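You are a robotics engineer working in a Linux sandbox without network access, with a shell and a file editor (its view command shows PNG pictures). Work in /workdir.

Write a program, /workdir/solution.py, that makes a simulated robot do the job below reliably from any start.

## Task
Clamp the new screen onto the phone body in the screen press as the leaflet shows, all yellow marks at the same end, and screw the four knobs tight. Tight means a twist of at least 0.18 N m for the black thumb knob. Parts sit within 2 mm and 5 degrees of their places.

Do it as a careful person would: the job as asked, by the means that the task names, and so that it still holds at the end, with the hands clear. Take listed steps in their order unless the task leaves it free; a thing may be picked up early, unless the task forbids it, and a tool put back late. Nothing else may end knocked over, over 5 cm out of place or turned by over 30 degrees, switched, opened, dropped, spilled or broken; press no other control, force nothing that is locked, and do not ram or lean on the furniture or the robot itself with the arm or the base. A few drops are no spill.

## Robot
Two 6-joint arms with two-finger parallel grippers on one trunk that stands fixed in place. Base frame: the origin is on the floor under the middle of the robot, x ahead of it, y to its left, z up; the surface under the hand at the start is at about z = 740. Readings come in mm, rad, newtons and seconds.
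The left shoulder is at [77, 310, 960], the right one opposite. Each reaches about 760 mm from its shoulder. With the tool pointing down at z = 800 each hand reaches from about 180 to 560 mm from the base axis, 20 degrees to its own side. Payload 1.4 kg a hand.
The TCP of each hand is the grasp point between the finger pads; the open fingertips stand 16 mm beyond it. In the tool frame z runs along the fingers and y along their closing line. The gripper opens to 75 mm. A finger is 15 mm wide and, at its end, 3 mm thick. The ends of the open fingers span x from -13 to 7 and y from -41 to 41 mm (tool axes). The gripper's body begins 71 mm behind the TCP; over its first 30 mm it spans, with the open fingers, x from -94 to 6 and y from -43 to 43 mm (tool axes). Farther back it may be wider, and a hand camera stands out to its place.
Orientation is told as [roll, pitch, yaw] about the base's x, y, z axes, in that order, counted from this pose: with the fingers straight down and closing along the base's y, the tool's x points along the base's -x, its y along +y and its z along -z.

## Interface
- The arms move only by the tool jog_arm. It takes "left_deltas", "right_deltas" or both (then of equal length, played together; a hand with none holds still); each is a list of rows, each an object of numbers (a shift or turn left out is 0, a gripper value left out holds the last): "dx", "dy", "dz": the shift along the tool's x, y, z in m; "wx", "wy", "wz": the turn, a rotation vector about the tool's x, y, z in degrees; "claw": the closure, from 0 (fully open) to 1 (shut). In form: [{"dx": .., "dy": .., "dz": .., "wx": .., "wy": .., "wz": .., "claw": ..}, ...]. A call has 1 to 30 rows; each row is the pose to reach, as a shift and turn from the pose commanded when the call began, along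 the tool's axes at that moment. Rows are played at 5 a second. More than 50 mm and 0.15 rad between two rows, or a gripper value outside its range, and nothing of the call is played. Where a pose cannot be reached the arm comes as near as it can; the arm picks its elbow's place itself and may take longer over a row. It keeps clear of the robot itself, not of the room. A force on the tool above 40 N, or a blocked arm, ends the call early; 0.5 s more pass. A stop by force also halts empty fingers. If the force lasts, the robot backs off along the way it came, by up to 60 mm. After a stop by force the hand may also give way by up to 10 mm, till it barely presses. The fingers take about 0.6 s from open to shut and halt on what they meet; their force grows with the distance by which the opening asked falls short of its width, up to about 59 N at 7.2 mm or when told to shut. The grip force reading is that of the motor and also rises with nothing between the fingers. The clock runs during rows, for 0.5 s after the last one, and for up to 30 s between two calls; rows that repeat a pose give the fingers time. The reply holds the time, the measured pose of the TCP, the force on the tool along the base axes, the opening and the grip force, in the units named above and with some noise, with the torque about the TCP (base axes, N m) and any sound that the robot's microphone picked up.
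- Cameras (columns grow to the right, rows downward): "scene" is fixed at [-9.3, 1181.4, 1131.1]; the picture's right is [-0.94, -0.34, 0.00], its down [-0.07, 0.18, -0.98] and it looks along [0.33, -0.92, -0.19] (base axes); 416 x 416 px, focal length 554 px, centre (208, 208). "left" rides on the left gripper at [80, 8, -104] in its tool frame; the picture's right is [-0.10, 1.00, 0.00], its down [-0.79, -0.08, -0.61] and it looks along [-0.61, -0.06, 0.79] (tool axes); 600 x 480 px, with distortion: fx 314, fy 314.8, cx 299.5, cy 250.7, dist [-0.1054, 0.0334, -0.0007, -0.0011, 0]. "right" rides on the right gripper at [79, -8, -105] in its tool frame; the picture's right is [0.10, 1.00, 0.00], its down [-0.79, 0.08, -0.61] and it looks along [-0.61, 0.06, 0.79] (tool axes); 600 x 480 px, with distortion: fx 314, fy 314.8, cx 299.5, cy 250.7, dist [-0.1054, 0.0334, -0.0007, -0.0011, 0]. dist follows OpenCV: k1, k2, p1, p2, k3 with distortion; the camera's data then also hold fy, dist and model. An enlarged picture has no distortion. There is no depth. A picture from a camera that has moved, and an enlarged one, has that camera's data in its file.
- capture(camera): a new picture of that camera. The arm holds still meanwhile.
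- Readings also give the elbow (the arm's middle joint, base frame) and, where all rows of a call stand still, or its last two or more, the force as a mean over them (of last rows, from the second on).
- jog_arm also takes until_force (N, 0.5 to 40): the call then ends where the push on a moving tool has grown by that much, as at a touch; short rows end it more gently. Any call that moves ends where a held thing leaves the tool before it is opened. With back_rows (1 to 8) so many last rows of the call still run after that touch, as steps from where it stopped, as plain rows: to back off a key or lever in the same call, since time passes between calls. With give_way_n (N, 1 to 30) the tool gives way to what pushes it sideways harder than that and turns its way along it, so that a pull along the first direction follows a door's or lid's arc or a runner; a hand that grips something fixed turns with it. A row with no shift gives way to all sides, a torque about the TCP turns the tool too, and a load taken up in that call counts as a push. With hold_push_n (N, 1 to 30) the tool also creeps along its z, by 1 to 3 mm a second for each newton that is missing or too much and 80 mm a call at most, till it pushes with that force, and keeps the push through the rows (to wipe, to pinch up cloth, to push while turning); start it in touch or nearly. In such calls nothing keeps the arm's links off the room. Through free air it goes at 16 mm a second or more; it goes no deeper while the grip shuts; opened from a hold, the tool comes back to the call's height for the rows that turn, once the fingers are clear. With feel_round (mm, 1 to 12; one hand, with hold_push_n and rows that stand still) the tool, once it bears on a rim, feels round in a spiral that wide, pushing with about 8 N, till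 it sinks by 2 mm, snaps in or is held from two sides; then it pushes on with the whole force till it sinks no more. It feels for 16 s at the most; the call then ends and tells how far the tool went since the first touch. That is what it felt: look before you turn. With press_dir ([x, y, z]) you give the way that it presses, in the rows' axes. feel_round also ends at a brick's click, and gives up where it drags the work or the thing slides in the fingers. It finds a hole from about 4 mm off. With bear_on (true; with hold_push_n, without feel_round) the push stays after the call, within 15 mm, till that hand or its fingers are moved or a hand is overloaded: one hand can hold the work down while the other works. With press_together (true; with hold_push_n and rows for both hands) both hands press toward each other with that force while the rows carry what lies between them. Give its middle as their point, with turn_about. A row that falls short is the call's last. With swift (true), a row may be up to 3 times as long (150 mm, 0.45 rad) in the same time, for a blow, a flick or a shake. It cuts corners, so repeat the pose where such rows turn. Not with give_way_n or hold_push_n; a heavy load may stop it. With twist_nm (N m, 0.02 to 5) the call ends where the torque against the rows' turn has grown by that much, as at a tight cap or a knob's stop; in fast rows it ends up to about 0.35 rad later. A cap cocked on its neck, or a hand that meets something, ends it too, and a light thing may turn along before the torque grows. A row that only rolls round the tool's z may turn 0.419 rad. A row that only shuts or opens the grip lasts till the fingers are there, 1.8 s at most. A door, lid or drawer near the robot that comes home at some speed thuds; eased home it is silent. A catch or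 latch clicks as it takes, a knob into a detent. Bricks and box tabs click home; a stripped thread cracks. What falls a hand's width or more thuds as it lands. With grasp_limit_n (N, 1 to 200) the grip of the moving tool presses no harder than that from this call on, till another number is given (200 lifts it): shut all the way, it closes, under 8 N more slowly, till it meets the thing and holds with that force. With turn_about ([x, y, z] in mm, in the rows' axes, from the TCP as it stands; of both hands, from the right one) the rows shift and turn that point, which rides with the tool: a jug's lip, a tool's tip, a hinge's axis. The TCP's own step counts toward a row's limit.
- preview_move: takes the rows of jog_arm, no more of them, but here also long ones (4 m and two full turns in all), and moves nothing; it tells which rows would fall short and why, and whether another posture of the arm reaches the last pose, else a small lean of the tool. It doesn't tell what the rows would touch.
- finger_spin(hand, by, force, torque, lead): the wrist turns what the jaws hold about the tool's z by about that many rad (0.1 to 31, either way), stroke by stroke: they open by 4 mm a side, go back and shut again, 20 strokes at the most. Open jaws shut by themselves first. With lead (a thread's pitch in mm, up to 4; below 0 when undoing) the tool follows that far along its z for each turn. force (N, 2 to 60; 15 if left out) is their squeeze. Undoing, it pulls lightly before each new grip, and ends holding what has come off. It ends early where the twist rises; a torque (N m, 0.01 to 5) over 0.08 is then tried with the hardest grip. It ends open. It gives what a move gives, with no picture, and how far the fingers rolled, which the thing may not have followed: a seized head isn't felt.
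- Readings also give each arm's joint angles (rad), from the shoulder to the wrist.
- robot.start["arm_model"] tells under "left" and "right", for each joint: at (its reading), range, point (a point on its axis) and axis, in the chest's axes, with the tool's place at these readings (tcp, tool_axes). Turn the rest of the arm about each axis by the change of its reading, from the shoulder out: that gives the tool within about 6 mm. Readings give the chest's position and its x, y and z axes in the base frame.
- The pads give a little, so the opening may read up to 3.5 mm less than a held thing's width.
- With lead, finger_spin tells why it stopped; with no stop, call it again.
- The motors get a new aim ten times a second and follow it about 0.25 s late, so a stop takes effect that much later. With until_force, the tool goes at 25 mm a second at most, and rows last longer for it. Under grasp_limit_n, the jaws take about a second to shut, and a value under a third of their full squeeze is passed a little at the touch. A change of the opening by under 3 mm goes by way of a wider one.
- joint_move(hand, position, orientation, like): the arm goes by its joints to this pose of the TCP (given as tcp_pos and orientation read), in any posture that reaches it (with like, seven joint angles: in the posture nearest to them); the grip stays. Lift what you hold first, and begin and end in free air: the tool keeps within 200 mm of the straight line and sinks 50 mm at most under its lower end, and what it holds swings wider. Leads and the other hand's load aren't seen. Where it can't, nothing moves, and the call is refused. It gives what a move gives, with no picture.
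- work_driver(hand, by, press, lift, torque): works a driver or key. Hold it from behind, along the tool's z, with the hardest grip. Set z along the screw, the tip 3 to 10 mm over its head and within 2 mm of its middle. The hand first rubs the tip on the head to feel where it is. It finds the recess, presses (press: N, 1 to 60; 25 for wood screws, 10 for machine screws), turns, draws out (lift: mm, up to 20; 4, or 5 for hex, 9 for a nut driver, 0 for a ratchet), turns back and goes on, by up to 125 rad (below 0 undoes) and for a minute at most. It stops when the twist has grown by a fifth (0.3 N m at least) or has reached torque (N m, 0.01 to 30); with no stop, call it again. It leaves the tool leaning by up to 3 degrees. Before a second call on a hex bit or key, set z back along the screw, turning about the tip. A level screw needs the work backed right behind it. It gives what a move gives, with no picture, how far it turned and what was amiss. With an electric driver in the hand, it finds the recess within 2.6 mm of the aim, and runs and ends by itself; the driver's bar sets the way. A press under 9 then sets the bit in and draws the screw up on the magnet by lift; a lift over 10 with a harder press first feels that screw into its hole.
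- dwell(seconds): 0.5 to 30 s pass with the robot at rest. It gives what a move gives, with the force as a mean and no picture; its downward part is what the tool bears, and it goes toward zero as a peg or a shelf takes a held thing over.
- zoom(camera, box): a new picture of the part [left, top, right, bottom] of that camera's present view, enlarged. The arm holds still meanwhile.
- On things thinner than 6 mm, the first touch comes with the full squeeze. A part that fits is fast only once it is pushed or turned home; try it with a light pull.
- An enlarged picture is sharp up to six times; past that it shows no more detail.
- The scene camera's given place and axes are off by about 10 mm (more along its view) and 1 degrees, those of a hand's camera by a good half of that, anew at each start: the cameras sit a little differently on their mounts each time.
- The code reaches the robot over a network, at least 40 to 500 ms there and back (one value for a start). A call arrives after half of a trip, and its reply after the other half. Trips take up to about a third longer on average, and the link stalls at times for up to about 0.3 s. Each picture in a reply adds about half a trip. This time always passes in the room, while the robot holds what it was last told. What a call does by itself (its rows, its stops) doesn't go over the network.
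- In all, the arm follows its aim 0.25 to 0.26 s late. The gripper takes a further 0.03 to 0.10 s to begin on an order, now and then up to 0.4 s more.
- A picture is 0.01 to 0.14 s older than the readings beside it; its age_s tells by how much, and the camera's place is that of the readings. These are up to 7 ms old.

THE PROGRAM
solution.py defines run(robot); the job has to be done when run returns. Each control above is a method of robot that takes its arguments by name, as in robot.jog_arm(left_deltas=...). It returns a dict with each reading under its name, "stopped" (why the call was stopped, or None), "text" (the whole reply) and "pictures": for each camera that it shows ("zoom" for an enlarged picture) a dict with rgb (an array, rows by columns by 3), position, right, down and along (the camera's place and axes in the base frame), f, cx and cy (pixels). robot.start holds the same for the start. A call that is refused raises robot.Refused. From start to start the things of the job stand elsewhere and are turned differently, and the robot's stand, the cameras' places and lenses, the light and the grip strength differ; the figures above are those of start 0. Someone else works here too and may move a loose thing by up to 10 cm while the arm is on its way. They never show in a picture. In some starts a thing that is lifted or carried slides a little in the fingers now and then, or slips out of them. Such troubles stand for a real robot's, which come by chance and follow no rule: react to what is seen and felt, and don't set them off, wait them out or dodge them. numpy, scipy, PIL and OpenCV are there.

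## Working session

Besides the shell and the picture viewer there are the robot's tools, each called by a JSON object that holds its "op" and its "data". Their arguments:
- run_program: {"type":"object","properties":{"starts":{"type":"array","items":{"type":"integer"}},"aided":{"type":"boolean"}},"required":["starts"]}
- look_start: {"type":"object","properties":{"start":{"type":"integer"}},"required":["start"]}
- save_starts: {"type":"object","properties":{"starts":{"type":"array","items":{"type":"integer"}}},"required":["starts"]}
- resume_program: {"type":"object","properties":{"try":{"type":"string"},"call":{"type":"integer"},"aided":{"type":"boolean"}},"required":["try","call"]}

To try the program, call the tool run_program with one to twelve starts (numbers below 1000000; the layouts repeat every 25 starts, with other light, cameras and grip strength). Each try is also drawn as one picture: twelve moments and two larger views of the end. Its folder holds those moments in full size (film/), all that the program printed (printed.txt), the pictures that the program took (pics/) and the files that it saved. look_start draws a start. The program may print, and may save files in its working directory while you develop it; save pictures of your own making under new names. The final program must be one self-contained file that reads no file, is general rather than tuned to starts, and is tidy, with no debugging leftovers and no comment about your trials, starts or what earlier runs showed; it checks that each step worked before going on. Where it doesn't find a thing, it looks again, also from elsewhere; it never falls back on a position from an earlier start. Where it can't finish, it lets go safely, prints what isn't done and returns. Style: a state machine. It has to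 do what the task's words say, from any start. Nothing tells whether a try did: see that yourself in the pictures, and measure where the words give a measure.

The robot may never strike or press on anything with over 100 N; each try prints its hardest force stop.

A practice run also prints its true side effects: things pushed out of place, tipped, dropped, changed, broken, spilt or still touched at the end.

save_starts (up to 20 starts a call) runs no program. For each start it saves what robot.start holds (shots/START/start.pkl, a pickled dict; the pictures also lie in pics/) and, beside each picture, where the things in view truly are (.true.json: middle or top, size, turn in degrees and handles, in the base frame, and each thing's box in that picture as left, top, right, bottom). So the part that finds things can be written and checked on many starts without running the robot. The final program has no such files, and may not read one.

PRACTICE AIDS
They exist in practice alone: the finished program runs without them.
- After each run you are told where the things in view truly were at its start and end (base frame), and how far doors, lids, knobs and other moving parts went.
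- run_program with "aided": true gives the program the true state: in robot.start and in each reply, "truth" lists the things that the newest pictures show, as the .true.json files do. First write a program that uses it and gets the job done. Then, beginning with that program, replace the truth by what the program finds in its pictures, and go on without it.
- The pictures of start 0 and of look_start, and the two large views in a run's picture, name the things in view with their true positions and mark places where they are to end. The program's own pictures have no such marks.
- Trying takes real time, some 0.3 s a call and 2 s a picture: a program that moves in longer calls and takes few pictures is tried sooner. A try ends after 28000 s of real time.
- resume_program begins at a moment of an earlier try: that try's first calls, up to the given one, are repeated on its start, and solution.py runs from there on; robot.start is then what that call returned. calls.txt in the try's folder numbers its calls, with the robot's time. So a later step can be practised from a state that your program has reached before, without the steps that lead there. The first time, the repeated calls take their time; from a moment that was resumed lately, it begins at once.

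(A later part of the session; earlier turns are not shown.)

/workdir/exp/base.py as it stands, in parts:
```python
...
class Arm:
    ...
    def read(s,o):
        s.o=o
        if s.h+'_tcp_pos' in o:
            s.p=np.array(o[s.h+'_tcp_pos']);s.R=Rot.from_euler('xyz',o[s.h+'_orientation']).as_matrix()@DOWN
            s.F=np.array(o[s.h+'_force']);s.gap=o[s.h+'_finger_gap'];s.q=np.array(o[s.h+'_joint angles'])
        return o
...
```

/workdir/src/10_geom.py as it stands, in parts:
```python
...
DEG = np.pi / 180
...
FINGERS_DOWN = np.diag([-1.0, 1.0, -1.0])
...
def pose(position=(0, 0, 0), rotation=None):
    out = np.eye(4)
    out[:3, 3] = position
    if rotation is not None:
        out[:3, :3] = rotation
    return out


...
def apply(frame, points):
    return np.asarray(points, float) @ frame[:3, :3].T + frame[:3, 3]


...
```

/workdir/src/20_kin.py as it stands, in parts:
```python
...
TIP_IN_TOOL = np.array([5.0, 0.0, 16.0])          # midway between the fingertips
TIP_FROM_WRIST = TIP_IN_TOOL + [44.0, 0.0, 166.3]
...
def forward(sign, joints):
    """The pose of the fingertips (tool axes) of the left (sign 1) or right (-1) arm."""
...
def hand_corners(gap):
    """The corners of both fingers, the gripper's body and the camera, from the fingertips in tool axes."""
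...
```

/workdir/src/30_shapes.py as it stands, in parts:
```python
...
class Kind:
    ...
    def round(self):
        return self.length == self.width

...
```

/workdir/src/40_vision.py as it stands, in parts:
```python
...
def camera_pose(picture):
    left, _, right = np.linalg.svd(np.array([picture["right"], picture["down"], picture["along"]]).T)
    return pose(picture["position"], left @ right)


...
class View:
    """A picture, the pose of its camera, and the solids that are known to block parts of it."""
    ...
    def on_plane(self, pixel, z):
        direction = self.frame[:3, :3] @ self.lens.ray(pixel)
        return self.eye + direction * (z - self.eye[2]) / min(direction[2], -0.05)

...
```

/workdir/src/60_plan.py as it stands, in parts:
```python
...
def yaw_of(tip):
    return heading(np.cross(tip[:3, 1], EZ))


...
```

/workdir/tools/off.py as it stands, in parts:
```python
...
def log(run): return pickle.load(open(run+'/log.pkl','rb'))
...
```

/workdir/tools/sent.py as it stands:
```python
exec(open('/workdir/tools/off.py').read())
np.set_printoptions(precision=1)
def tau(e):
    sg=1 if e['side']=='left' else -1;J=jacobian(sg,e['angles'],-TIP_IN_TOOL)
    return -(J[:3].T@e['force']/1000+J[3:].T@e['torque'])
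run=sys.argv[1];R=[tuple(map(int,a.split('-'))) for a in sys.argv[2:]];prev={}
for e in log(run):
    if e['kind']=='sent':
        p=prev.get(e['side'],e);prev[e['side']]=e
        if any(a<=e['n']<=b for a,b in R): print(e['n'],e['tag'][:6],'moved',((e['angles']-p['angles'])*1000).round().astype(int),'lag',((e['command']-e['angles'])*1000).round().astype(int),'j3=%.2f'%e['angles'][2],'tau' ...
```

```bash
cd /workdir && cat dev/log.py exp/f1.py tools/b.sh tools/res.py tools/ed.py; cat tools/off.py tools/fits.py
```

```text
# ======================= dev logging
import pickle as _pk, traceback as _tb, time as _time, sys as _sys, io as _io, base64 as _b64, zlib as _zl
np.set_printoptions(precision=1, suppress=True, linewidth=200)
LOG = []; OUT = []; RESUME = {}; QUIET = True
U6 = np.array([1, 1, 1, 1 / DEG, 1 / DEG, 1 / DEG])
class _Rec:
    def __init__(s, r): s._r = r; s.start = r.start; s.Refused = r.Refused; s.n = 0; s.t = 0; s.last = r.start
    def __getattr__(s, name):
        f = getattr(s._r, name)
        def call(**kw):
            try: o = f(**kw)
            finally: s.n += 1
            s.t = o.get('t', s.t); s.last = o
            for p in o.get('pictures', {}).values(): p['n'] = s.n
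            LOG.append(dict(kind='call', name=name, n=s.n, kw={k: v for k, v in kw.items() if 'deltas' not in k}, o={k: v for k, v in o.items() if k != 'pictures'}))
            if o.get('stopped'): P('   STOP', o['stopped'])
            extra = [l for l in o.get('text', '').split('\n') if l and not l.startswith(('left_', 'right_', 't:', 'chest', 'left joints', 'right joints'))]
            if extra and name not in ('zoom', 'capture'): P('   TEXT', extra)
            return o
        return call
_vi = View.__init__
def _view_init(s, picture, frame, blockers=()):
    _vi(s, picture, frame, blockers); s.n = picture.get('n')
View.__init__ = _view_init
def vinfo(v): return dict(n=v.n, frame=v.frame, blockers=[b.planes for b in v.blockers])
_look = Arm.look
def _look2(s, *a, **k):
    v = _look(s, *a, **k)
    LOG.append(dict(kind='look', tag=_sys._getframe(1).f_code.co_name, state=STATE, side=s.side, angles=s.angles.copy(), command=s.command.copy(), offsets=s.offsets, mount=s.mount, read_mount=s.read_mount, gap=s.gap, **vinfo(v)))
    return v
Arm.look = _look2
_send = Arm.send
def _send2(s, *a, **k):
    r = _send(s, *a, **k)
    f = _sys._getframe(1); f = f.f_back if f.f_code.co_name == 'play' else f
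    LOG.append(dict(kind='sent', tag=f.f_code.co_name, state=STATE, n=ROBOT.n, side=s.side, angles=s.angles.copy(), command=s.command.copy(), tip=s.tip, force=s.force, torque=s.torque, gap=s.gap))
    if f.f_code.co_name in ('swing', 'lower', 'set_gap'): P('   ', f.f_code.co_name, 'tip', s.tip[:3, 3], 'lag', ((s.command - s.angles) * 1000).round(), 'F', s.force, 'gap', s.gap)
    return r
Arm.send = _send2
_locate = locate
def locate(views, shape, guesses, spread, reach, **k):
    f = _locate(views, shape, guesses, spread, reach, **k)
    tag = _sys._getframe(1).f_code.co_name
    LOG.append(dict(kind='fit', tag=tag, state=STATE, n=ROBOT.n, views=[vinfo(v) for v in views], shape=getattr(shape, 'name', 'press'), seated=[(p.kind.name, p.frame) for p in getattr(shape, 'seated', [])], guesses=guesses, spread=spread, reach=reach, frame=f.frame, share=f.share, count=f.count))
    g = min(guesses, key=lambda g: norm(difference(f.frame, g) * U6))
    P('    fit', tag, getattr(shape, 'name', 'press'), '%.2f' % f.share, f.count, 'at', f.frame[:3, 3], 'tilt %.0f' % (tilt_of(f.frame) / DEG), 'd', difference(f.frame, g) * U6)
    return f
ROBOT = None; STATE = None; JOB = None
def P(*a): OUT.append(' '.join(map(str, ('[%d %.0f]' % (ROBOT.n, ROBOT.t), *a))))
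def PP(*a): P(*a); print(OUT[-1])
def _named(): return dict({k.name: k for k in (PAD, PHONE, SCREEN, PLATE, BAR, COLLAR, KNOB)}, robot=ROBOT, **{c.__name__: c for c in (Job, Arm, Bench, Part, Grasp, Lens, PressShape, Fit)}, **{'S' + s.name: s for s in State})
def _freeze(o, memo):
    for k, v in _NAMED.items():
        if o is v: return ('@', k)
    if type(o).__name__ in _NAMED:
        if id(o) in memo: return ('#', id(o))
        memo[id(o)] = 1
        return ('O', id(o), type(o).__name__, [(k, _freeze(v, memo)) for k, v in vars(o).items()])
    if isinstance(o, dict): return ('D', [(_freeze(k, memo), _freeze(v, memo)) for k, v in o.items()])
    if isinstance(o, (list, tuple, set)): return ('L', type(o), [_freeze(v, memo) for v in o])
    return ('V', o)
def _thaw(t, memo):
    if t[0] == '@': return _NAMED[t[1]]
    if t[0] == '#': return memo[t[1]]
    if t[0] == 'O':
        o = memo[t[1]] = Job(ROBOT) if t[2] == 'Job' and False else object.__new__(_NAMED[t[2]])
        for k, v in t[3]: setattr(o, k, _thaw(v, memo))
        return o
    if t[0] == 'D': return {_thaw(k, memo): _thaw(v, memo) for k, v in t[1]}
    if t[0] == 'L': return t[1](_thaw(v, memo) for v in t[2])
    return t[1]
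def hook(job, state): return state
def resumed(job): pass
def run(robot):
    global ROBOT, STATE, JOB, _NAMED
    ROBOT = _Rec(robot); t0 = _time.time(); _NAMED = _named()
    try:
        if RESUME and robot.start.get('t', 1) > 0:
            st = robot.start if 'left_tcp_pos' in robot.start else ROBOT.dwell(seconds=0.5)
            key = min(RESUME, key=lambda k: abs(k[0] - st['t']) + norm(np.subtract(k[1], st['left_tcp_pos'])))
            n, name, frozen = _pk.loads(_zl.decompress(_b64.b64decode(RESUME[key]))); ROBOT.n += n; ROBOT.n0 = n
            job, state = _thaw(frozen, {}), State[name]; resumed(job)
        else:
            job, state = Job(ROBOT), State.CALIBRATE
        JOB = job
        while True:
            LOG.append(dict(kind='state', n=ROBOT.n, t=ROBOT.t, name=state.name, job=_freeze(job, {})))
            state = hook(job, state)
            if state is State.END: break
            STATE = state.name
            P(state.name, job.part.kind.name if job.part else '', job.part.middle if job.part else '')
            if state is State.CHOOSE: P('  loose', ' '.join('%s:%.2f(%d,%d)' % (p.kind.name[:6], p.score, *p.middle[:2]) for p in job.bench.loose if p.score > .7))
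            if state is State.PICK: P('  grasp', job.grasp.arm.side, 'yaw %.0f lean %.0f' % (yaw_of(job.grasp.tip) / DEG, np.arcsin(-job.grasp.tip[2, 0]) / DEG), 'gap', job.grasp.gap, 'cost %.1f' % job.grasp.cost, 'seat', None if job.grasp.seat is None else job.grasp.seat[:2, 3])
            try: state = getattr(job, state.name.lower())()
            except (Setback, robot.Refused) as e:
                P('SETBACK', state.name, e); state = job.after_setback(state) if hasattr(job, 'after_setback') else State.RECOVER
    except Exception: PP(_tb.format_exc()[-900:])
    _pk.dump(LOG, open('log.pkl', 'wb')); open('out.txt', 'w').write('\n'.join(OUT) + '\n')
    print('calls', ROBOT.n, 'sim', round(ROBOT.t), 'wall', round(_time.time() - t0), 'cpu', round(_time.process_time()))
def truth(word=None, near=None):
    T = ROBOT.last.get('truth') or []
    T = [t for t in T if word in t['name']]
    if near is not None: T = sorted(T, key=lambda t: norm(np.subtract(t['centre'], near)))[:1]
    return T
WORD = {'red pad': 'silicone', 'phone body': 'phone', 'screen': 'black screen', 'press plate': 'padded', 'clamp bar': 'bar', 'collar': 'collar', 'knob': 'knob'}
def trel(kind, near, seat):
    b, t = truth('base'), truth(WORD[kind.name], near)
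    if not b or not t: return None
    B = level((*b[0]['centre'][:2], 760), (b[0]['yaw'] + 90) * DEG)
    return (apply(inverse(B), t[0]['centre']) - seat[:3, 3] * [1, 1, 0] - EZ * kind.height / 2).round(1).tolist(), t[0]['yaw'], t[0].get('tilt'), 'base', b[0]['centre'][:2], b[0]['yaw']
_sw = Job.sight_work
def _sw2(s):
    _sw(s); f = inverse(s.bench.press) @ s.arm.tip @ s.grasp.grip
    P('   REL', _sys._getframe(1).f_code.co_name, f[:3, 3] - s.grasp.seat[:3, 3], 'axis', f[:2, 2] / DEG, 'grip', s.grasp.grip[:3, 3], 'true', trel(s.part.kind, s.arm.tip[:3, 3], s.grasp.seat))
Job.sight_work = _sw2
_st = Job.is_stuck
def _st2(s):
    t = trel(s.part.kind, s.arm.tip[:3, 3], s.grasp.seat) if s.grasp.seat is not None else None
    r = _st(s); P('   STUCK', r, t); return r
Job.is_stuck = _st2
_tk = Job.turn_knob
def _tk2(s, knob, path, twist=None):
    arm = s.arm; st = forward(1, path[0]); e = apply(inverse(level(st[:3, 3], yaw_of(st))), arm.tip[:3, 3]); n = len(LOG)
    r = _tk(s, knob, path, twist)
    S = [x for x in LOG[n:] if x['kind'] == 'sent' and x['tag'] == 'turn_knob']
    C = [x for x in LOG[n:] if x['kind'] == 'call' and x['n'] == S[0]['n'] + 1][0]['o']
    P('   TURN', 'e0', e, 'e1', apply(inverse(level(st[:3, 3], yaw_of(st))), S[0]['tip'][:3, 3]), 'gap', S[0]['gap'], C['left_finger_gap'], 'deg %.0f' % (r[0] / DEG), r[1], 'Tz', C['left_torque'][2], 'z %.2f' % knob.frame[2, 3], trel(KNOB, arm.tip[:3, 3], knob.frame))
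    return r
Job.turn_knob = _tk2
#!/bin/bash
cd /workdir; cat src/*.py dev/log.py "$@" > solution.py; python3 -m py_compile solution.py
# usage: res.py 012/8:102 012/6:106 -> exp/resume.py with the job states at those calls (or lists checkpoints: 012/8)
import sys,pickle,zlib,base64
R={}
for a in sys.argv[1:]:
    r,*n=a.split(':');L=pickle.load(open('/workdir/runs/%s_start%s/log.pkl'%tuple(r.split('/')),'rb'))
    S=[e for e in L if e['kind']=='state']
    if not n: print(r,' '.join('%d:%s'%(e['n'],e['name'][:4]) for e in S));continue
    n,*name=n[0].split(',');n=int(n);e=[e for e in S if e['n']<=n][-1]
    o=[c for c in L if c['kind']=='call' and c['n']<=n and 't' in c['o']][-1]['o']
    R[(o['t'],tuple(o['left_tcp_pos']))]=base64.b64encode(zlib.compress(pickle.dumps((n,name[0] if name else e['name'],e['job'])))).decode();print(a,e['name'],e['n'],o['t'])
if R: open('/workdir/exp/resume.py','w').write('RESUME = %r\n'%R)
def sub(f,a,b,c=1):
    s=open(f).read(); assert a in s,(f,a); open(f,'w').write(s.replace(a,b,c))
def between(f,a,b,new):
    s=open(f).read(); i=s.index(a); j=s.index(b,i) if b else len(s); open(f,'w').write(s[:i]+new+s[j:])
H,G,K,S,V,A,P,J=('/workdir/src/%s.py'%n for n in '00_head 10_geom 20_kin 30_shapes 40_vision 50_arm 60_plan 70_job'.split())
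# offline helpers: loads src and run folders
import glob,json,pickle,os,sys,time
for f in sorted(glob.glob('/workdir/src/*.py')): exec(compile(open(f).read(),f,'exec'))
np.set_printoptions(precision=2,suppress=True,linewidth=200)
@lru_cache(None)
def picfiles(run):
    fs=sorted([x for x in glob.glob(f'{run}/pics/*.png') if '/000_' not in x.split('pics')[1]],key=lambda x:int(x.split('/')[-1].split('_')[0]))
    ns=[e['n'] for e in log(run) if e['kind']=='call' and e['name'] in('zoom','capture')]
    return dict(zip(ns,fs[-len(ns):]))
def picture(run,n):
    f=picfiles(run)[n]
    p=json.load(open(f[:-3]+'json'));p['rgb']=cv2.imread(f)[...,::-1];return p
def view(run,e):
    v=View(picture(run,e['n']),e['frame'],[Solid(b) for b in e['blockers']]);v.n=e['n'];return v
@lru_cache(4)
def log(run): return pickle.load(open(run+'/log.pkl','rb'))
def draw(v,items=(),text='',mask=False):
    im=v.rgb.clip(0,255).astype('uint8').copy()
    for k,(shape,frame) in enumerate(items):
        for u in v.edges(shape,frame)[1]: cv2.circle(im,tuple(np.round(u*8).astype(int).tolist()),8,[(0,255,0),(255,0,255),(0,255,255)][k%3],-1,cv2.LINE_AA,3)
    im=cv2.resize(im,(600,480));cv2.putText(im,text,(4,16),0,.55,(0,0,0),3);cv2.putText(im,text,(4,16),0,.55,(255,255,0),1);return im
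def sheet(ims,cols=3,out='/tmp/m.png',width=1800):
    ims=list(ims)
    while len(ims)%cols: ims.append(ims[0]*0)
    M=np.vstack([np.hstack(ims[i:i+cols]) for i in range(0,len(ims),cols)])
    if M.shape[1]>width: M=cv2.resize(M,None,fx=width/M.shape[1],fy=width/M.shape[1],interpolation=cv2.INTER_AREA)
    cv2.imwrite(out,M[...,::-1])
PRESS=PressShape();KINDS={k.name:k for k in LEAFLET};U6=np.array([1,1,1,1/DEG,1/DEG,1/DEG])
def kind_of(name):
    for w,k in (('pad ',PAD),('silicone',PAD),('phone',PHONE),('black screen',SCREEN),('plate',PLATE),('clamp bar',BAR),('collar',COLLAR),('knob',KNOB)):
        if w in name: return k
def shape_of(e):
    if e['shape']!='press': return KINDS[e['shape']]
    s=PressShape(); s.seated=[Part(KINDS[n],f) for n,f in e['seated']]; return s
def show_fits(run,ns,cols=3,bare=False):
    ims=[]
    for e in log(run):
        if e['kind']=='fit' and (ns(e) if callable(ns) else e['n'] in ns):
            ims+=[draw(view(run,v),[] if bare else [(shape_of(e),e['frame'])],'%d %s %.2f'%(v['n'],e['tag'],e['share'])) for v in e['views']]
    return ims
exec(open('/workdir/tools/off.py').read())
ims=[];cols=3;bare=False
for a in sys.argv[1:]:
    if a=='bare': bare=True
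    elif ':' not in a: cols=int(a)
    else:
        r,ns=a.split(':');r='runs/%s_start%s'%tuple(r.split('/'));ns=list(map(int,ns.split(',')))
        F=[e for e in log(r) if e['kind']=='fit']
        for n in ns:
            es=[(e,v) for e in F for v in e['views'] if v['n']==n]
            if not es: ims.append(draw(view(r,[e for e in log(r) if e['kind']=='look' and e['n']==n][0]),[],str(n)));continue
            v=view(r,es[0][1]);im=v.rgb.clip(0,255).astype('uint8').copy()
            for k,(e,w) in enumerate(es):
                if not bare:
                    for u in view(r,w).edges(shape_of(e),e['frame'])[1]: cv2.circle(im,tuple(np.round(u*8).astype(int).tolist()),8,[(0,255,0),(255,0,255),(0,255,255)][k%3],-1,cv2.LINE_AA,3)
            v.rgb=im.astype('float32');ims.append(draw(v,[],'%d '%n+' '.join('%s %.2f'%(e['tag'],e['share']) for e,_ in es)))
sheet(ims,cols)
```

```bash
cd /workdir && for s in 0 1 2 3 5 7 9 10 11 14 17 20; do echo "== $s"; grep SETBACK runs/018_start$s/out.txt | sed 's/SETBACK//' | cut -c1-120 | awk '{k=$0; sub(/^\[[^]]*\]/,"",k); if(!(k in c)){o[++n]=k}; c[k]=c[k] " " $1; m[k]++} END{for(i=1;i<=n;i++) print o[i], m[o[i]], substr(c[o[i]],1,50)}'; done
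```

```text
== 0
  INSERT the left arm stopped: stopped in row 2 (left hand): the force on the tool passed its limit at 40 N (th 1  [127
  PICK the fingers do not get down beside the collar 3  [430 [524 [548
  PICK the fingers do not get down beside the knob 2  [755 [777
== 1
  SET_DOWN the right arm stopped: out of reach 41  [172 [176 [180 [184 [188 [192 [196 [200 [204 [208
== 2
  PICK the fingers do not get down beside the collar 2  [313 [335
  MEASURE a collar cannot be reached 5  [449 [488 [501 [510 [561
  MEASURE there is no place to look from 34  [594 [595 [596 [597 [598 [599 [600 [601 [602 [603
== 3
  PICK the fingers do not get down beside the knob 1  [869
== 5
  VERIFY the clamp bar does not sit in its place 1  [235
== 7
  INSERT the left arm stopped: stopped in row 2 (left hand): the force on the tool passed its limit at 40 N (th 1  [129
  SET_DOWN the right arm stopped: out of reach 40  [184 [188 [192 [196 [200 [204 [208 [212 [216 [220
== 9
  SET_DOWN the right arm stopped: out of reach 41  [186 [190 [194 [198 [202 [206 [210 [214 [218 [222
== 10
  VERIFY the screen does not sit in its place 1  [169
  PICK the fingers do not get down beside the collar 1  [388
== 11
  INSERT the clamp bar does not go in 3  [354 [433 [516
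  INSERT the collar does not go in 1  [704
  SET_DOWN the left arm stopped: out of reach 37  [708 [712 [716 [720 [724 [728 [732 [736 [740 [744
== 14
  PICK the knob is no longer where it was 1  [702
== 17
  PICK the screen is no longer where it was 8  [137 [151 [165 [179 [193 [207 [221 [266
  PICK the right arm stopped: stopped in row 9 (right hand): the held thing left the tool; the commanded pose i 1  [242
  SET_DOWN the right arm stopped: out of reach 32  [289 [293 [297 [301 [305 [309 [313 [317 [321 [325
== 20
  CALIBRATE the right camera has too few good views of the press 41  [39 [79 [119 [159 [199 [239 [279 [319 [359 [399 [
```

```bash
cd /workdir && grep -n -m1 -B14 -A6 "SETBACK SET_DOWN" runs/018_start1/out.txt | cut -c1-330
```

```text
131-[157 306] CHOOSE screen [517.8  93.1 750.8]
132-[157 306]   loose collar:0.98(533,-207) knob:0.99(365,62) press :0.93(584,-135) knob:0.99(320,-76) knob:0.98(349,13) knob:0.99(338,-178) collar:1.00(636,-256) collar:0.90(662,346) press :0.71(467,92) collar:0.99(489,-134) collar:0.75(521,143) collar:0.71(587,57) clamp :0.95(431,331) collar:0.78(489,57) clamp :0.93(244,205) c
133-[157 306] MEASURE press plate [ 584.8 -136.   757.8]
134-[162 317]     fit measure press plate 0.81 303 at [ 585.8 -138.3  755.7] tilt 1 d [ 1.  -2.3  4.7 -0.5  0.6 -1.1]
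135-[162 317] PICK press plate [ 585.8 -138.2  762.5]
136-[162 317]   grasp right yaw -1 lean 24 gap 75.0 cost 0.2 seat None
137-[164 320]     fit track_part press plate 0.74 108 at [ 582.7 -141.6  754.9] tilt 1 d [-3.1 -3.4 -0.8  0.2 -1.   0.2]
138-[166 325]     swing tip [ 584.6 -141.   750.9] lag [ -2.  28. -14.   4.  -2.  -1.] F [-5.6 -0.8  1.4] gap 75.1
139-[167 325]     fit track_part press plate 0.54 79 at [ 581.  -141.3  752.9] tilt 4 d [-1.7  0.3 -2.1  2.6 -1.   0.6]
140-[168 327]     set_gap tip [ 584.9 -140.1  751.7] lag [-0. -1.  9. -8.  1.  1.] F [3.  1.3 0.5] gap 58.7
141-[170 330]     fit sight_grip press plate 0.52 69 at [ 574.5 -142.7  781.6] tilt 1 d [ 0.  -0.5 -0.   0.2  0.6 -0.7]
142-[170 330]     fit sight_grip press plate 0.59 78 at [ 582.5 -142.7  781.1] tilt 3 d [ 7.8 -0.6 -0.8  0.7 -0.7  0.5]
143-[170 330] SET_DOWN press plate [ 580.8 -141.6  759.6]
144-[171 337]    TEXT ["right hand out of reach, approached as far as the arm can: row 25 (row 25: the arm would meet the robot's body; short by 17.0 mm and 0.0 rad)"]
145:[172 338] SETBACK SET_DOWN the right arm stopped: out of reach
146-[172 338] RECOVER press plate [ 580.8 -141.6  759.6]
147-[173 340]     swing tip [280.1 119.9 791.7] lag [  1. -38.   2.  -2.   1.   2.] F [ 1.5  3.5 -3.3] gap 58.7
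148-[173 340]    STUCK False None
149-[174 343] SET_DOWN press plate [ 580.8 -141.6  759.6]
150-[175 346]    TEXT ["right hand out of reach, approached as far as the arm can: row 5 (row 5: the arm would meet the robot's body; short by 16.0 mm and 0.0 rad)"]
151-[176 347] SETBACK SET_DOWN the right arm stopped: out of reach
```

```bash
cd /workdir && cat > /tmp/a1.py <<'E'
exec(open('/workdir/tools/off.py').read())
import re
np.set_printoptions(precision=0)
for r in sorted(glob.glob('runs/0*_start*')):
    if not os.path.exists(r+'/log.pkl') or int(r[5:8])<11: continue
    try: L=log(r)
    except Exception: continue
    seen=set()
    for e in L:
        if isinstance(e,dict) and e.get('kind')=='call' and 'out of reach' in e['o'].get('text',''):
            t=[l for l in e['o']['text'].split('\n') if 'out of reach' in l][0]
            side=t.split()[0]; o=e['o']
            turn=Rotation.from_euler("xyz", o[side+"_orientation"]).as_matrix()@FINGERS_DOWN
            tip=pose(o[side+'_tcp_pos'],turn)@pose(TIP_IN_TOOL)
            k=tuple((tip[:3,3]/30).round())
            if k in seen: continue
            seen.add(k)
            C=apply(tip,hand_corners(0)).reshape(-1,3)
            print(r[5:],e['n'],side,'tip',tip[:3,3],'yaw %.0f lean %.0f'%(yaw_of(tip)/DEG,np.arcsin(-tip[2,0])/DEG),'wrist',apply(tip,-TIP_FROM_WRIST),'elbow',np.array(o[side+'_elbow']),'minx',C[C[:,0].argmin()],np.array(o[side+'_joint angles'])/DEG,t.split('(')[1][6:80])
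E
python3 /tmp/a1.py
```

```text
011_start2 79 right tip [ 264. -264.  845.] yaw 11 lean 23 wrist [ 238. -270. 1032.] elbow [ -17. -313. 1205.] minx [ 126. -270.  935.] [ 10. -22.   0. 150.  28.  89.  -2.]  the arm would meet the robot's body; short by 6.0 mm and 0.07 rad)
011_start2 87 right tip [ 564. -164.  876.] yaw 45 lean 17 wrist [ 566. -174. 1064.] elbow [ 317. -236. 1058.] minx [ 463. -240.  981.] [ 14.  68.   0.  17.  81.  80. -29.]  joint 4 at its end 
011_start2 91 right tip [ 555. -167.  867.] yaw 45 lean 14 wrist [ 566. -174. 1055.] elbow [ 320. -235. 1050.] minx [ 459. -241.  977.] [ 14.  70.   0.  16.  84.  80. -29.]  joint 4 at its end 
011_start2 95 right tip [ 554. -167.  862.] yaw 44 lean 14 wrist [ 567. -174. 1050.] elbow [ 322. -235. 1046.] minx [ 459. -241.  974.] [ 14.  71.   0.  15.  84.  80. -29.]  the arm can't take that pose from this posture; short by 38.0 mm and 0.07
011_start9 107 right tip [202. -50. 851.] yaw 64 lean 34 wrist [ 178. -106. 1030.] elbow [  44. -327. 1219.] minx [ 114. -103.  975.] [ 59. -11.   0. 145.  12.  87.  -3.]  the arm would meet the robot's body; short by 10.0 mm and 0.017 rad)
012_start1 247 left tip [257. 204. 746.] yaw 38 lean 7 wrist [274. 224. 932.] elbow [ 137.  272. 1217.] minx [157. 159. 868.] [ 20.  14.   0. 147.  14.  95.  57.]  the arm would meet the robot's body; short by 6.0 mm and 0.017 rad)
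018_start1 171 right tip [275. 142. 789.] yaw 37 lean 27 wrist [248. 112. 973.] elbow [ 142. -121. 1156.] minx [150.  71. 870.] [ 65.  42.   0.  89.  24. 100.  26.] : the arm would meet the robot's body; short by 17.0 mm and 0.0 rad)
018_start11 707 left tip [312.   1. 788.] yaw 4 lean 27 wrist [272.  -4. 973.] elbow [ 144.  179. 1191.] minx [168.  12. 868.] [ 55.  29.   0. 111.  27. 114.  56.] : the arm would meet the robot's body; short by 10.0 mm and 0.0 rad)
018_start11 719 left tip [315.  -4. 790.] yaw 4 lean 28 wrist [273.  -8. 974.] elbow [ 145.  177. 1190.] minx [171.   7. 868.] [ 55.  29.   0. 109.  26. 114.  56.]  the arm would meet the robot's body; short by 13.0 mm and 0.0 rad)
018_start17 288 right tip [290. -12. 801.] yaw -39 lean 32 wrist [247.  21. 982.] elbow [ 141. -162. 1184.] minx [161.  63. 870.] [ 60.  32.   0. 102.  50. 121. 100.] : the arm would meet the robot's body; short by 18.0 mm and 0.0 rad)
018_start7 183 right tip [295. -79. 813.] yaw -40 lean 36 wrist [235. -44. 988.] elbow [ 120. -213. 1210.] minx [161.  -0. 868.] [ 56.  19.   0. 120.  41. 126.  97.] : the arm would meet the robot's body; short by 24.0 mm and 0.0 rad)
018_start9 185 right tip [284.  83. 789.] yaw 4 lean 25 wrist [254.  70. 975.] elbow [ 142. -143. 1172.] minx [145.  89. 877.] [ 62.  37.   0.  97.  30. 109.  56.] : the arm would meet the robot's body; short by 4.0 mm and 0.0 rad)
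018_start9 189 right tip [285.  85. 792.] yaw 4 lean 25 wrist [254.  70. 977.] elbow [ 142. -143. 1172.] minx [145.  91. 878.] [ 62.  36.   0.  97.  30. 109.  56.]  the arm would meet the robot's body; short by 6.0 mm and 0.0 rad)
```

View /workdir/start0/pics/000_scene.png

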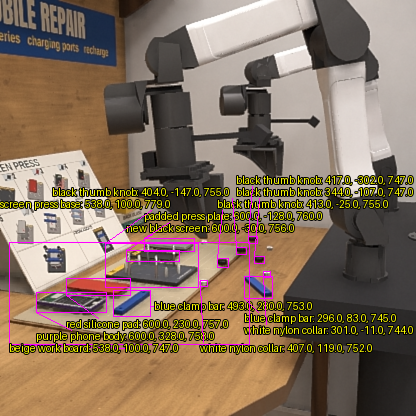

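```bash
cd /workdir && sed -i "s/'wrist',apply(tip,-TIP_FROM_WRIST),'elbow',np.array(o\[side+'_elbow'\]),/'cam',apply(tip,np.array([80,8 if side=='left' else -8,-104])-TIP_IN_TOOL),/; s/,np.array(o\[side+'_joint angles'\])\/DEG,t.split('(')\[1\]\[6:80\]/,t[-34:]/" /tmp/a1.py && python3 /tmp/a1.py | grep -v "011_start2 \(87\|91\|95\)"; python3 - <<'E'
exec(open('/workdir/tools/off.py').read())
np.set_printoptions(precision=0)
# closest camera positions that were fine
pts=[]
for r in sorted(glob.glob('runs/018_start*')):
    for e in log(r):
        if e['kind']=='sent':
            s=1 if e['side']=='left' else -1
            tip=forward(s,e['command']); c=apply(tip,np.array([80,8*s,-104])-TIP_IN_TOOL)
            if c[0]<195: pts.append((*c,int(r.split('start')[1]),e['n']))
pts=np.array(pts)
for z in range(840,1100,20):
    m=(pts[:,2]>=z)&(pts[:,2]<z+20)
    if m.any(): q=pts[m]; print(z,m.sum(),q[q[:,0].argmin()])
E
```

```text
011_start2 79 right tip [ 264. -264.  845.] yaw 11 lean 23 cam [ 152. -295.  926.] minx [ 126. -270.  935.] ody; short by 6.0 mm and 0.07 rad)
011_start9 107 right tip [202. -50. 851.] yaw 64 lean 34 cam [ 153. -170.  909.] minx [ 114. -103.  975.] y; short by 10.0 mm and 0.017 rad)
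012_start1 247 left tip [257. 204. 746.] yaw 38 lean 7 cam [180. 158. 855.] minx [157. 159. 868.] dy; short by 6.0 mm and 0.017 rad)
018_start1 171 right tip [275. 142. 789.] yaw 37 lean 27 cam [185.  60. 861.] minx [150.  71. 870.] ody; short by 17.0 mm and 0.0 rad)
018_start11 707 left tip [312.   1. 788.] yaw 4 lean 27 cam [190.  -0. 861.] minx [168.  12. 868.] ody; short by 10.0 mm and 0.0 rad)
018_start11 719 left tip [315.  -4. 790.] yaw 4 lean 28 cam [192.  -6. 861.] minx [171.   7. 868.] ody; short by 13.0 mm and 0.0 rad)
018_start17 288 right tip [290. -12. 801.] yaw -39 lean 32 cam [186.  61. 864.] minx [161.  63. 870.] ody; short by 18.0 mm and 0.0 rad)
018_start7 183 right tip [295. -79. 813.] yaw -40 lean 36 cam [187.  -3. 865.] minx [161.  -0. 868.] ody; short by 24.0 mm and 0.0 rad)
018_start9 185 right tip [284.  83. 789.] yaw 4 lean 25 cam [167.  62. 867.] minx [145.  89. 877.] body; short by 4.0 mm and 0.0 rad)
018_start9 189 right tip [285.  85. 792.] yaw 4 lean 25 cam [168.  63. 868.] minx [145.  91. 878.] body; short by 6.0 mm and 0.0 rad)
840 35 [186.  61. 859.   1. 224.]
860 159 [165.  61. 867.   9. 322.]
880 204 [168.  66. 892.   9. 323.]
900 51 [186.  63. 909.  17. 391.]
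920 80 [168.  63. 928.   9. 276.]
940 2 [188. 327. 959.   5. 366.]
960 2 [188. 101. 977.   3. 146.]
980 1 [186. 101. 983.   3. 192.]
1060 1 [ 180. -124. 1079.    2.  537.]
1080 2 [ 172. -337. 1082.    2.  539.]
```

```bash
cd /workdir && python3 - <<'E'
exec(open('/workdir/tools/off.py').read())
np.set_printoptions(precision=0)
pts=[]
for r in sorted(glob.glob('runs/01[1-8]_start*')):
    if not os.path.exists(r+'/log.pkl'): continue
    for e in log(r):
        if e['kind']=='call' and 'left_tcp_pos' in e['o']:
          o=e['o']
          for side,s in(('left',1),('right',-1)):
            turn=Rotation.from_euler("xyz", o[side+"_orientation"]).as_matrix()@FINGERS_DOWN
            t=pose(o[side+'_tcp_pos'],turn); c=apply(t,np.array([80,8*s,-104]))
            if c[0]<300 and c[2]<870: pts.append((*c,int(r[5:8]),int(r.split('start')[1]),e['n'],np.arcsin(-t[2,0])/DEG))
pts=np.array(pts)
for z in range(790,870,5):
    m=(pts[:,2]>=z)&(pts[:,2]<z+5)
    if m.any(): q=pts[m]; print(z,m.sum(),q[q[:,0].argmin()])
p=json.load(open('start0/pics/000_scene.json'));p['rgb']=cv2.imread('start0/pics/000_scene.png')
v=View(p,camera_pose(p))
for z in (840,860,880,893):
    print(z,[v.on_plane(np.array(u,float),z) for u in ((262,228),(345,320),(365,272))])
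E
python3 -c "
import pickle;d=pickle.load(open('/workdir/shots/0/start.pkl','rb'));print(d.keys());import cv2;cv2.imwrite('/tmp/m.png',cv2.resize(d['pictures']['scene']['rgb'][...,::-1],None,fx=2.2,fy=2.2,interpolation=cv2.INTER_CUBIC))"
```

```text
790 12 [194.  -4. 792.  18.   3. 140.  39.]
795 17 [194.  83. 796.  18.  11. 436.  36.]
800 15 [203.  29. 803.  18.  10. 790.  39.]
805 23 [212.  70. 807.  18.  14. 186.  33.]
810 26 [205.  33. 810.  18.  10. 788.  39.]
815 5 [204.   3. 815.  18.   3. 186.  28.]
820 18 [195. -84. 820.  18.  10. 216.  30.]
825 61 [196. -86. 827.  18.  10. 214.  30.]
830 45 [199.  83. 832.  18.  11. 440.  37.]
835 26 [195. 155. 835.  12.   1. 173.  20.]
840 35 [196. 157. 842.  12.   1. 172.  21.]
845 46 [203.  28. 847.  18.  10. 791.  39.]
850 34 [180. 158. 855.  12.   1. 247.   7.]
855 67 [186.  61. 860.  18.   1. 243.  27.]
860 165 [183.  58. 864.  18.  17. 388.  32.]
865 181 [165.  61. 867.  18.   9. 321.  25.]
840 [array([293., -18., 840.]), array([ 55., 464., 840.]), array([ 46., 239., 840.])]
860 [array([272.,  64., 860.]), array([ 51., 513., 860.]), array([ 42., 304., 860.])]
880 [array([251., 147., 880.]), array([ 46., 562., 880.]), array([ 38., 368., 880.])]
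893 [array([238., 200., 893.]), array([ 43., 594., 893.]), array([ 36., 411., 893.])]
dict_keys(['stopped', 'text', 't', 'left_tcp_pos', 'left_orientation', 'left_force', 'left_torque', 'left_finger_gap', 'left_grip_force', 'left_joint angles', 'left_elbow', 'right_tcp_pos', 'right_orientation', 'right_force', 'right_torque', 'right_finger_gap', 'right_grip_force', 'right_joint angles', 'right_elbow', 'chest position', 'chest axes', 'pictures', 'arm_model'])
```

View /tmp/m.png

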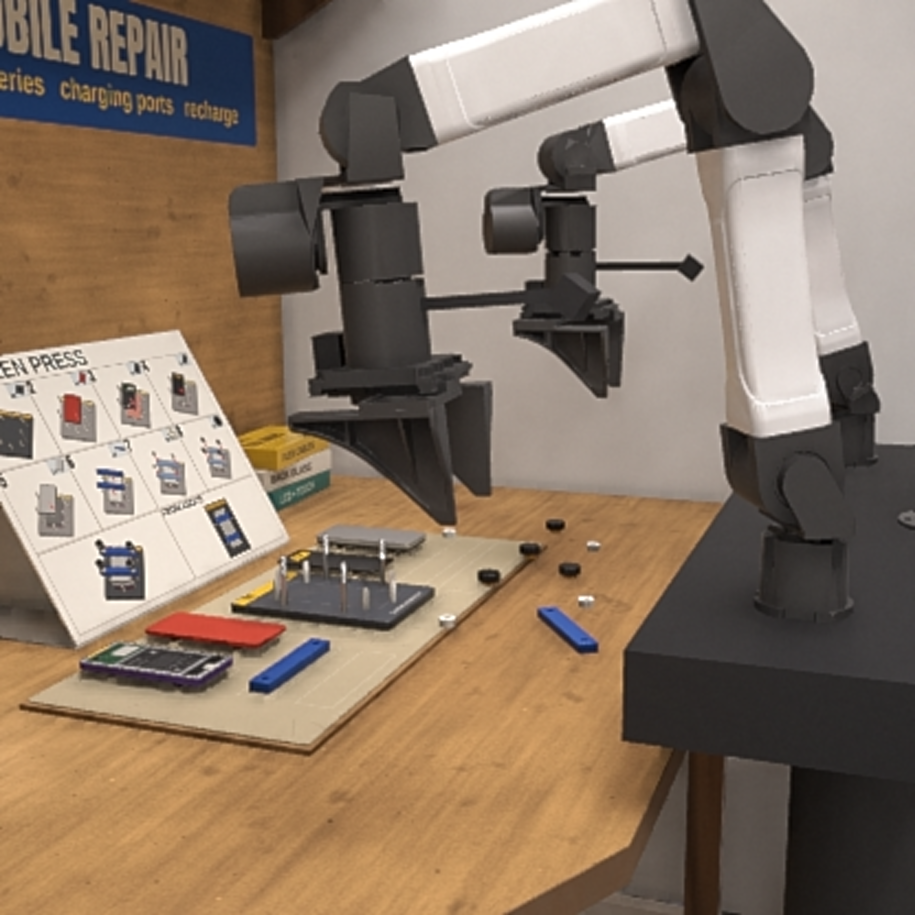

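```bash
cd /workdir && awk -F'[][ ]' '$2>=112 && $2<=135' runs/018_start0/out.txt | grep -v loose | cut -c1-260; python3 tools/sent.py runs/018_start0 120-128
```

```text
[112 236]     fit sight_grip phone body 0.87 163 at [582.3 334.2 784. ] tilt 1 d [-0.  -0.4  0.  -0.5  0.2  0. ]
[112 236] INSERT phone body [586.3 335.4 757.1]
[114 241]     fit sight_grip phone body 0.80 148 at [530.  103.5 798.1] tilt 2 d [-0.  -0.4  0.  -0.4  0.1  0.1]
[114 241]     fit sight_press press 0.95 136 at [527.5 103.8 760.7] tilt 0 d [-0.6 -0.7  0.3  0.2  0.1 -0. ]
[114 241]    REL hover [ 2.4 -0.1 37.5] axis [-1.8  0.6] grip [-3.  -0.4 -4. ] true ([2.0, 0.0, 37.5], -90.0, 2, 'base', [538.0, 100.0], -90.0)
[116 244]     fit sight_grip phone body 0.78 145 at [530.2 101.7 797.9] tilt 2 d [-0.1 -0.4 -0.  -0.4  0.2  0. ]
[116 244]     fit sight_press press 0.94 136 at [527.3 104.1 760.4] tilt 0 d [-0.2  0.3 -0.3  0.2  0.2  0. ]
[116 244]    REL hover [ 2.7 -2.3 37.5] axis [-1.7  1.2] grip [-3.  -0.4 -4. ] true ([3.0, -2.0, 37.5], -90.0, 2, 'base', [538.0, 100.0], -90.0)
[120 255]     swing tip [524.6 104.7 772.9] lag [ 1. 31. -9. -1.  2. -1.] F [-2.5  1.1  1.5] gap 58.2
[121 255]     fit sight_grip phone body 0.72 134 at [526.  104.  777.2] tilt 0 d [-0.1 -0.4 -0.1 -0.4  0.3  0. ]
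[121 255]     fit sight_grip phone body 0.75 139 at [525.6 103.9 777.5] tilt 0 d [-0.5 -0.5  0.3 -0.5  0.5 -0. ]
[121 255]     fit sight_press press 0.91 117 at [526.4 103.6 758.9] tilt 0 d [-0.9 -0.5  1.1  0.2  0.2 -0.1]
[121 255]    REL touch_down [-0.5  0.4 18.2] axis [-0.2  0.1] grip [-2.9 -0.4 -4. ] true ([-1.0, 1.0, 18.5], -90.0, 1, 'base', [538.0, 100.0], -90.0)
[122 259]     lower tip [524.8 103.8 762.9] lag [  1.  44.  18. -30.  -0.   2.] F [-0.4  0.4  5.7] gap 58.2
[123 259]     fit sight_grip phone body 0.72 133 at [526.3 103.2 767.6] tilt 0 d [-0.1 -0.4 -0.1 -0.4  0.3  0. ]
[123 259]     fit sight_grip phone body 0.71 132 at [526.  103.1 768. ] tilt 0 d [-0.5 -0.5  0.3 -0.5  0.5 -0. ]
[123 259]     fit sight_press press 0.81 114 at [526.3 103.  758.1] tilt 0 d [-0.1 -0.6 -0.9  0.1  0.2 -0. ]
[123 259]    REL insert [0.  0.2 9.5] axis [-0.5  0.2] grip [-2.9 -0.4 -4. ] true ([0.0, 0.0, 9.5], -90.0, 1, 'base', [538.0, 100.0], -90.0)
[124 262]     lower tip [525.6 103.1 762.1] lag [  1.  52.  24. -45.  -1.   1.] F [ 2.2 -0.3 11.6] gap 58.2
[125 262]     fit sight_grip phone body 0.72 133 at [527.  102.5 766.9] tilt 1 d [-0.1 -0.4 -0.1 -0.4  0.3  0. ]
[125 262]     fit sight_grip phone body 0.72 133 at [526.6 102.5 767.3] tilt 1 d [-0.5 -0.4  0.3 -0.5  0.5 -0. ]
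[125 262]     fit sight_press press 0.85 118 at [526.4 102.7 757.8] tilt 0 d [ 0.1 -0.4 -0.3  0.1  0.2 -0. ]
[125 262]    REL insert [ 0.5 -0.1  9.2] axis [-0.7  0.3] grip [-2.9 -0.4 -4. ] true ([0.0, 0.0, 9.5], -90.0, 1, 'base', [538.0, 100.0], -90.0)
[126 264]    STOP stopped in row 2 (left hand): the force on the tool passed its limit at 40 N (the readings are from after the stop); the commanded pose is now the measured one
[126 264]    TEXT ['stops so far: 1, the hardest at 40 N', 'stopped in row 2 (left hand): the force on the tool passed its limit at 40 N (the readings are from after the stop); the commanded pose is now the measured one']
[127 265]    TEXT ['stops so far: 1, the hardest at 40 N']
[127 265]     set_gap tip [527.6 108.3 760.6] lag [-1.  1. -1.  0. -0. -0.] F [-2.   0.6  1. ] gap 73.1
[127 265] SETBACK INSERT the left arm stopped: stopped in row 2 (left hand): the force on the tool passed its limit at 40 N (the readings are from after the stop); the commanded pose is now the measured one
[127 265] RECOVER phone body [527.  102.5 770.7]
[128 266]    TEXT ['stops so far: 1, the hardest at 40 N']
[128 266]     set_gap tip [527.9 108.5 760.6] lag [-1. -0.  1. -0.  0. -0.] F [-0.4 -0.8  0. ] gap 73.1
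[129 269]    TEXT ['stops so far: 1, the hardest at 40 N']
[130 271]    TEXT ['stops so far: 1, the hardest at 40 N']
[131 274]    TEXT ['stops so far: 1, the hardest at 40 N']
[133 281]    TEXT ['stops so far: 1, the hardest at 40 N']
[134 281] CHOOSE phone body [528.9 107.9 769.1]
[134 281] MEASURE phone body [528.9 107.9 769.1]
[135 287]    TEXT ['stops so far: 1, the hardest at 40 N']
120 swing moved [-2 41  4 -6  1  0] lag [ 1 31 -9 -1  2 -1] j3=1.25 tau [0.01, 0.18, -0.58, -0.7, 0.02, -0.06]
122 lower moved [ -1  14  16 -34   0  -2] lag [  1  44  18 -30   0   2] j3=1.26 tau [-0.08, 2.67, 1.39, 0.1, 0.06, -0.0]
124 lower moved [ 0  1  3 -8  0  0] lag [  1  52  24 -45  -1   1] j3=1.27 tau [-0.25, 6.09, 3.98, 1.07, 0.1, 0.05]
127 set_ga moved [  8  -3  13 -16   8   7] lag [-1  1 -1  0  0  0] j3=1.28 tau [0.15, 0.17, -0.37, -0.4, 0.05, -0.04]
128 set_ga moved [ 1  0 -1  0  0  0] lag [-1  0  1  0  0  0] j3=1.28 tau [0.46, -0.0, -0.01, -0.01, 0.15, 0.05]
```

```bash
cd /workdir && awk -F'[][ ]' '$2>=122 && $2<=133' runs/018_start7/out.txt | grep -v "loose\|fit" | cut -c1-260
```

```text
[122 246]     swing tip [546.2  84.9 773.9] lag [-1. 27. -8. -5.  1.  3.] F [-3.4  1.9  1.9] gap 58.2
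[123 246]    REL touch_down [-0.4 -0.4 17.5] axis [0.2 1. ] grip [-1.7 -0.2 -4.1] true ([0.0, 0.0, 17.5], -90.0, 1, 'base', [538.0, 100.0], -90.0)
[124 249]     lower tip [546.2  84.8 765.3] lag [  1.  45.  17. -32.  -2.   1.] F [-4.2  2.6  6.1] gap 58.2
[125 249]    REL insert [-0.2 -0.2  9.1] axis [0.3 0.9] grip [-1.6 -0.2 -4. ] true ([0.0, 0.0, 9.5], -90.0, 1, 'base', [538.0, 100.0], -90.0)
[126 252]     lower tip [546.8  85.3 764.7] lag [ -0.  50.  25. -46.  -3.   1.] F [-1.6  1.   8.7] gap 58.2
[127 252]    REL insert [ 0.4 -0.2  8.7] axis [-0.   0.9] grip [-1.6 -0.2 -4. ] true ([0.0, 0.0, 8.5], -90.0, 1, 'base', [538.0, 100.0], -90.0)
[128 253]    STOP stopped in row 2 (left hand): the force on the tool passed its limit at 40 N (the readings are from after the stop); the commanded pose is now the measured one
[128 253]    TEXT ['stops so far: 1, the hardest at 40 N', 'stopped in row 2 (left hand): the force on the tool passed its limit at 40 N (the readings are from after the stop); the commanded pose is now the measured one']
[129 254]    TEXT ['stops so far: 1, the hardest at 40 N']
[129 254]     set_gap tip [549.6  88.  761.3] lag [-1.  0.  0. -0.  0. -1.] F [-0.7  0.6  1.1] gap 68.2
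[129 254] SETBACK INSERT the left arm stopped: stopped in row 2 (left hand): the force on the tool passed its limit at 40 N (the readings are from after the stop); the commanded pose is now the measured one
[129 254] RECOVER phone body [546.7  84.9 772.8]
[130 255]    TEXT ['stops so far: 1, the hardest at 40 N']
[130 255]     set_gap tip [549.6  88.2 761.4] lag [ 0.  0. -0.  0. -1.  0.] F [-0.6 -0.1  0.2] gap 75.0
[131 258]    TEXT ['stops so far: 1, the hardest at 40 N']
[132 260]    TEXT ['stops so far: 1, the hardest at 40 N']
[133 263]    TEXT ['stops so far: 1, the hardest at 40 N']
```

```bash
cd /workdir && awk -F'[][ ]' '$2>=140 && $2<=172' runs/018_start9/out.txt | grep -v "loose\|sight_press" | cut -c1-220; echo; awk -F'[][ ]' '$2>=158 && $2<=182' runs/018_start10/out.txt | grep -v "loose\|sight_press\|sight_grip" | cut -c1-220
```

```text
[140 295]     fit sight_grip screen 0.87 78 at [593.7 -55.7 780.2] tilt 2 d [ 0.1  0.1  0.3 -0.2  0.2  0.5]
[140 295] SET_DOWN screen [597.5 -53.1 751.3]
[142 305]     swing tip [279.   98.8 741.6] lag [ 1. 45. -6. -3. -5.  2.] F [-2.5 -4.7  8.4] gap 57.7
[143 306]     set_gap tip [281.5  98.5 742.8] lag [ 4.  2.  1. -1.  1.  2.] F [0.1 0.2 0.7] gap 67.7
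[144 309] MEASURE screen [277.6  96.4 745.7]
[149 321]     fit measure screen 1.00 198 at [276.7  88.1 738.2] tilt 1 d [-0.9 -8.4 -6.   0.2  1.2  0.1]
[149 321] PICK screen [276.7  88.1 739.7]
[149 321]   grasp left yaw 61 lean 18 gap 75.0 cost 1.7 seat [0. 0.]
[151 327]     fit track_part screen 0.96 96 at [276.   91.3 740.4] tilt 1 d [-0.8  3.2  2.3 -0.3  1.   0.2]
[152 330]     swing tip [275.1  90.8 740.9] lag [-4. 43. -4. -9.  3. -4.] F [-2.8  3.9  8. ] gap 74.7
[153 330]     fit track_part screen 0.95 95 at [275.8  91.9 739.9] tilt 1 d [-0.2  0.6  0.9  0.1 -0.1 -0. ]
[154 332]     set_gap tip [276.4  90.3 741.1] lag [ 0. -2.  5. -1.  1.  3.] F [ 1.2 -3.  -1.1] gap 57.7
[156 335]     fit sight_grip screen 0.80 71 at [278.   91.9 781.6] tilt 1 d [ 0.2  0.3  0.4 -0.3  0.4  0.1]
[156 335] INSERT screen [275.8  91.9 741.4]
[158 341]     fit sight_grip screen 0.67 60 at [545.9  80.6 799.2] tilt 1 d [ 1.  -0.6  1.1 -0.1  1.3  0.5]
[158 341]     fit sight_grip screen 0.96 86 at [547.5  80.8 797.2] tilt 1 d [ 2.6 -0.3 -0.8  0.1  0.7  0. ]
[158 341]    REL hover [ 6.2 -3.8 35.5] axis [-0.4  0.6] grip [-2.4 -0.2  2.8] true ([3.0, -4.0, 37.5], -90.0, 1, 'base', [538.0, 100.0], -90.0)
[160 344]     fit sight_grip screen 0.97 85 at [543.9  82.8 794.3] tilt 0 d [ 0.  -0.   0.1  0.  -0.1  0. ]
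[160 344]    REL hover [ 2.6 -1.9 33.1] axis [0.2 0.3] grip [-2.4 -0.2  2.8] true ([-1.0, -2.0, 35.5], -90.0, 0, 'base', [538.0, 100.0], -90.0)
[162 350]     swing tip [536.3  85.8 780.9] lag [ 2. 30. -2.  2.  2. -0.] F [0.1 0.9 1.6] gap 57.7
[163 350]     fit sight_grip screen 0.90 81 at [539.3  85.5 779. ] tilt 2 d [0. 0. 0. 0. 0. 0.]
[163 350]    REL touch_down [-1.6  0.9 18.3] axis [ 1.7 -0.5] grip [-2.4 -0.2  2.8] true ([-5.0, 1.0, 20.5], -90.0, 2, 'base', [538.0, 100.0], -90.0)
[164 353]     lower tip [536.3  85.3 777.1] lag [  0.  41.  17. -26.   1.   1.] F [ 1.1 -0.8  6.3] gap 57.7
[165 353]     fit sight_grip screen 0.55 50 at [539.2  85.3 774.8] tilt 2 d [-0.1  0.2 -0.2  0.   0.1  0. ]
[165 353]     fit sight_grip screen 0.83 75 at [539.7  85.2 774.9] tilt 5 d [ 0.4  0.   0.1  0.1 -0.4  0.1]
[165 353]    REL insert [-1.   0.3 14.6] axis [ 5.1 -0.4] grip [-2.6 -0.2  3. ] true ([-4.0, 0.0, 16.5], -90.0, 5, 'base', [538.0, 100.0], -90.0)
[166 355]     set_gap tip [534.   85.3 769.6] lag [  2. -12.  -6.   8.  -1.   1.] F [ 0.1 -0.1 -1.4] gap 67.7
[167 358] VERIFY screen [539.8  85.2 776.4]
[169 360]     fit sight_seated screen 0.70 70 at [538.9  84.  773.1] tilt 0 d [-2.9 -0.8  0.   0.1 -0.   1. ]
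[171 364]     fit sight_seated screen 0.63 63 at [540.6  84.3 773.6] tilt 0 d [ 0.8  0.9  0.  -0.1 -0.1 -0.9]
[171 364] CHOOSE screen [539.8  85.2 776.4]
[171 364] MEASURE press plate [ 589.4 -152.7  757.8]

[158 316]     swing tip [501.   89.3 774.2] lag [ 2. 34. -6. -2.  2. -1.] F [-2.8  0.7  4.6] gap 57.7
[159 316]    REL touch_down [-1.1  0.  19.3] axis [ 1.7 -0.5] grip [-31.9  -0.1  14.1] true ([-4.0, 0.0, 20.5], -90.0, 2, 'base', [538.0, 100.0], -90.0)
[160 318]     lower tip [503.7  87.8 770.8] lag [  2.  45.  18. -23.  -5.   1.] F [-1.5  0.1  7.9] gap 57.7
[161 318]    REL insert [ 2.2 -0.7 16.9] axis [ 1.  -0.3] grip [-32.   -0.   14.1] true ([-1.0, -1.0, 17.5], -90.0, 1, 'base', [538.0, 100.0], -90.0)
[162 321]     lower tip [504.2  87.8 770.2] lag [  3.  59.  21. -50. -11.   1.] F [-4.5 -0.3 10.9] gap 57.7
[163 321]    REL insert [ 1.9 -0.8 15.6] axis [-0.4 -0.7] grip [-30.9  -0.1  14.8] true ([0.0, -1.0, 17.5], -90.0, 1, 'base', [538.0, 100.0], -90.0)
[164 322]     set_gap tip [505.2  88.5 771.6] lag [ 1.  4. -2.  1. -7. -2.] F [-0.6  0.1  0. ] gap 67.3
[165 325] VERIFY screen [538.6  86.4 776.4]
[167 327]     fit sight_seated screen 0.46 46 at [539.4  87.1 772.5] tilt 0 d [ 1.1 -0.5 -0.   0.1 -0.  -0.3]
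[169 331]     fit sight_seated screen 0.47 47 at [538.7  85.4 773.2] tilt 1 d [ 1.6 -1.  -0.  -0.   0.7  0.5]
[169 331] SETBACK VERIFY the screen does not sit in its place
[169 331] RECOVER screen [538.6  86.4 776.4]
[174 342] CHOOSE screen [538.6  86.4 776.4]
[174 342] MEASURE screen [538.6  86.4 776.4]
[178 350]     fit measure screen 0.94 189 at [540.1  87.  769.7] tilt 0 d [ 1.5  0.6 -5.2  0.1 -0.2 -0.1]
[178 350] PICK screen [540.1  87.  771.2]
[178 350]   grasp left yaw -1 lean 21 gap 73 cost 3.1 seat [0. 0.]
[180 353]     fit track_part screen 0.93 93 at [540.8  85.  770.4] tilt 0 d [ 0.7 -2.   0.7  0.1 -0.1 -0. ]
[182 358]     swing tip [536.5  86.2 766.3] lag [-3. 27. -6. -6.  0. -2.] F [-3.1  1.2  1.8] gap 74.8
```

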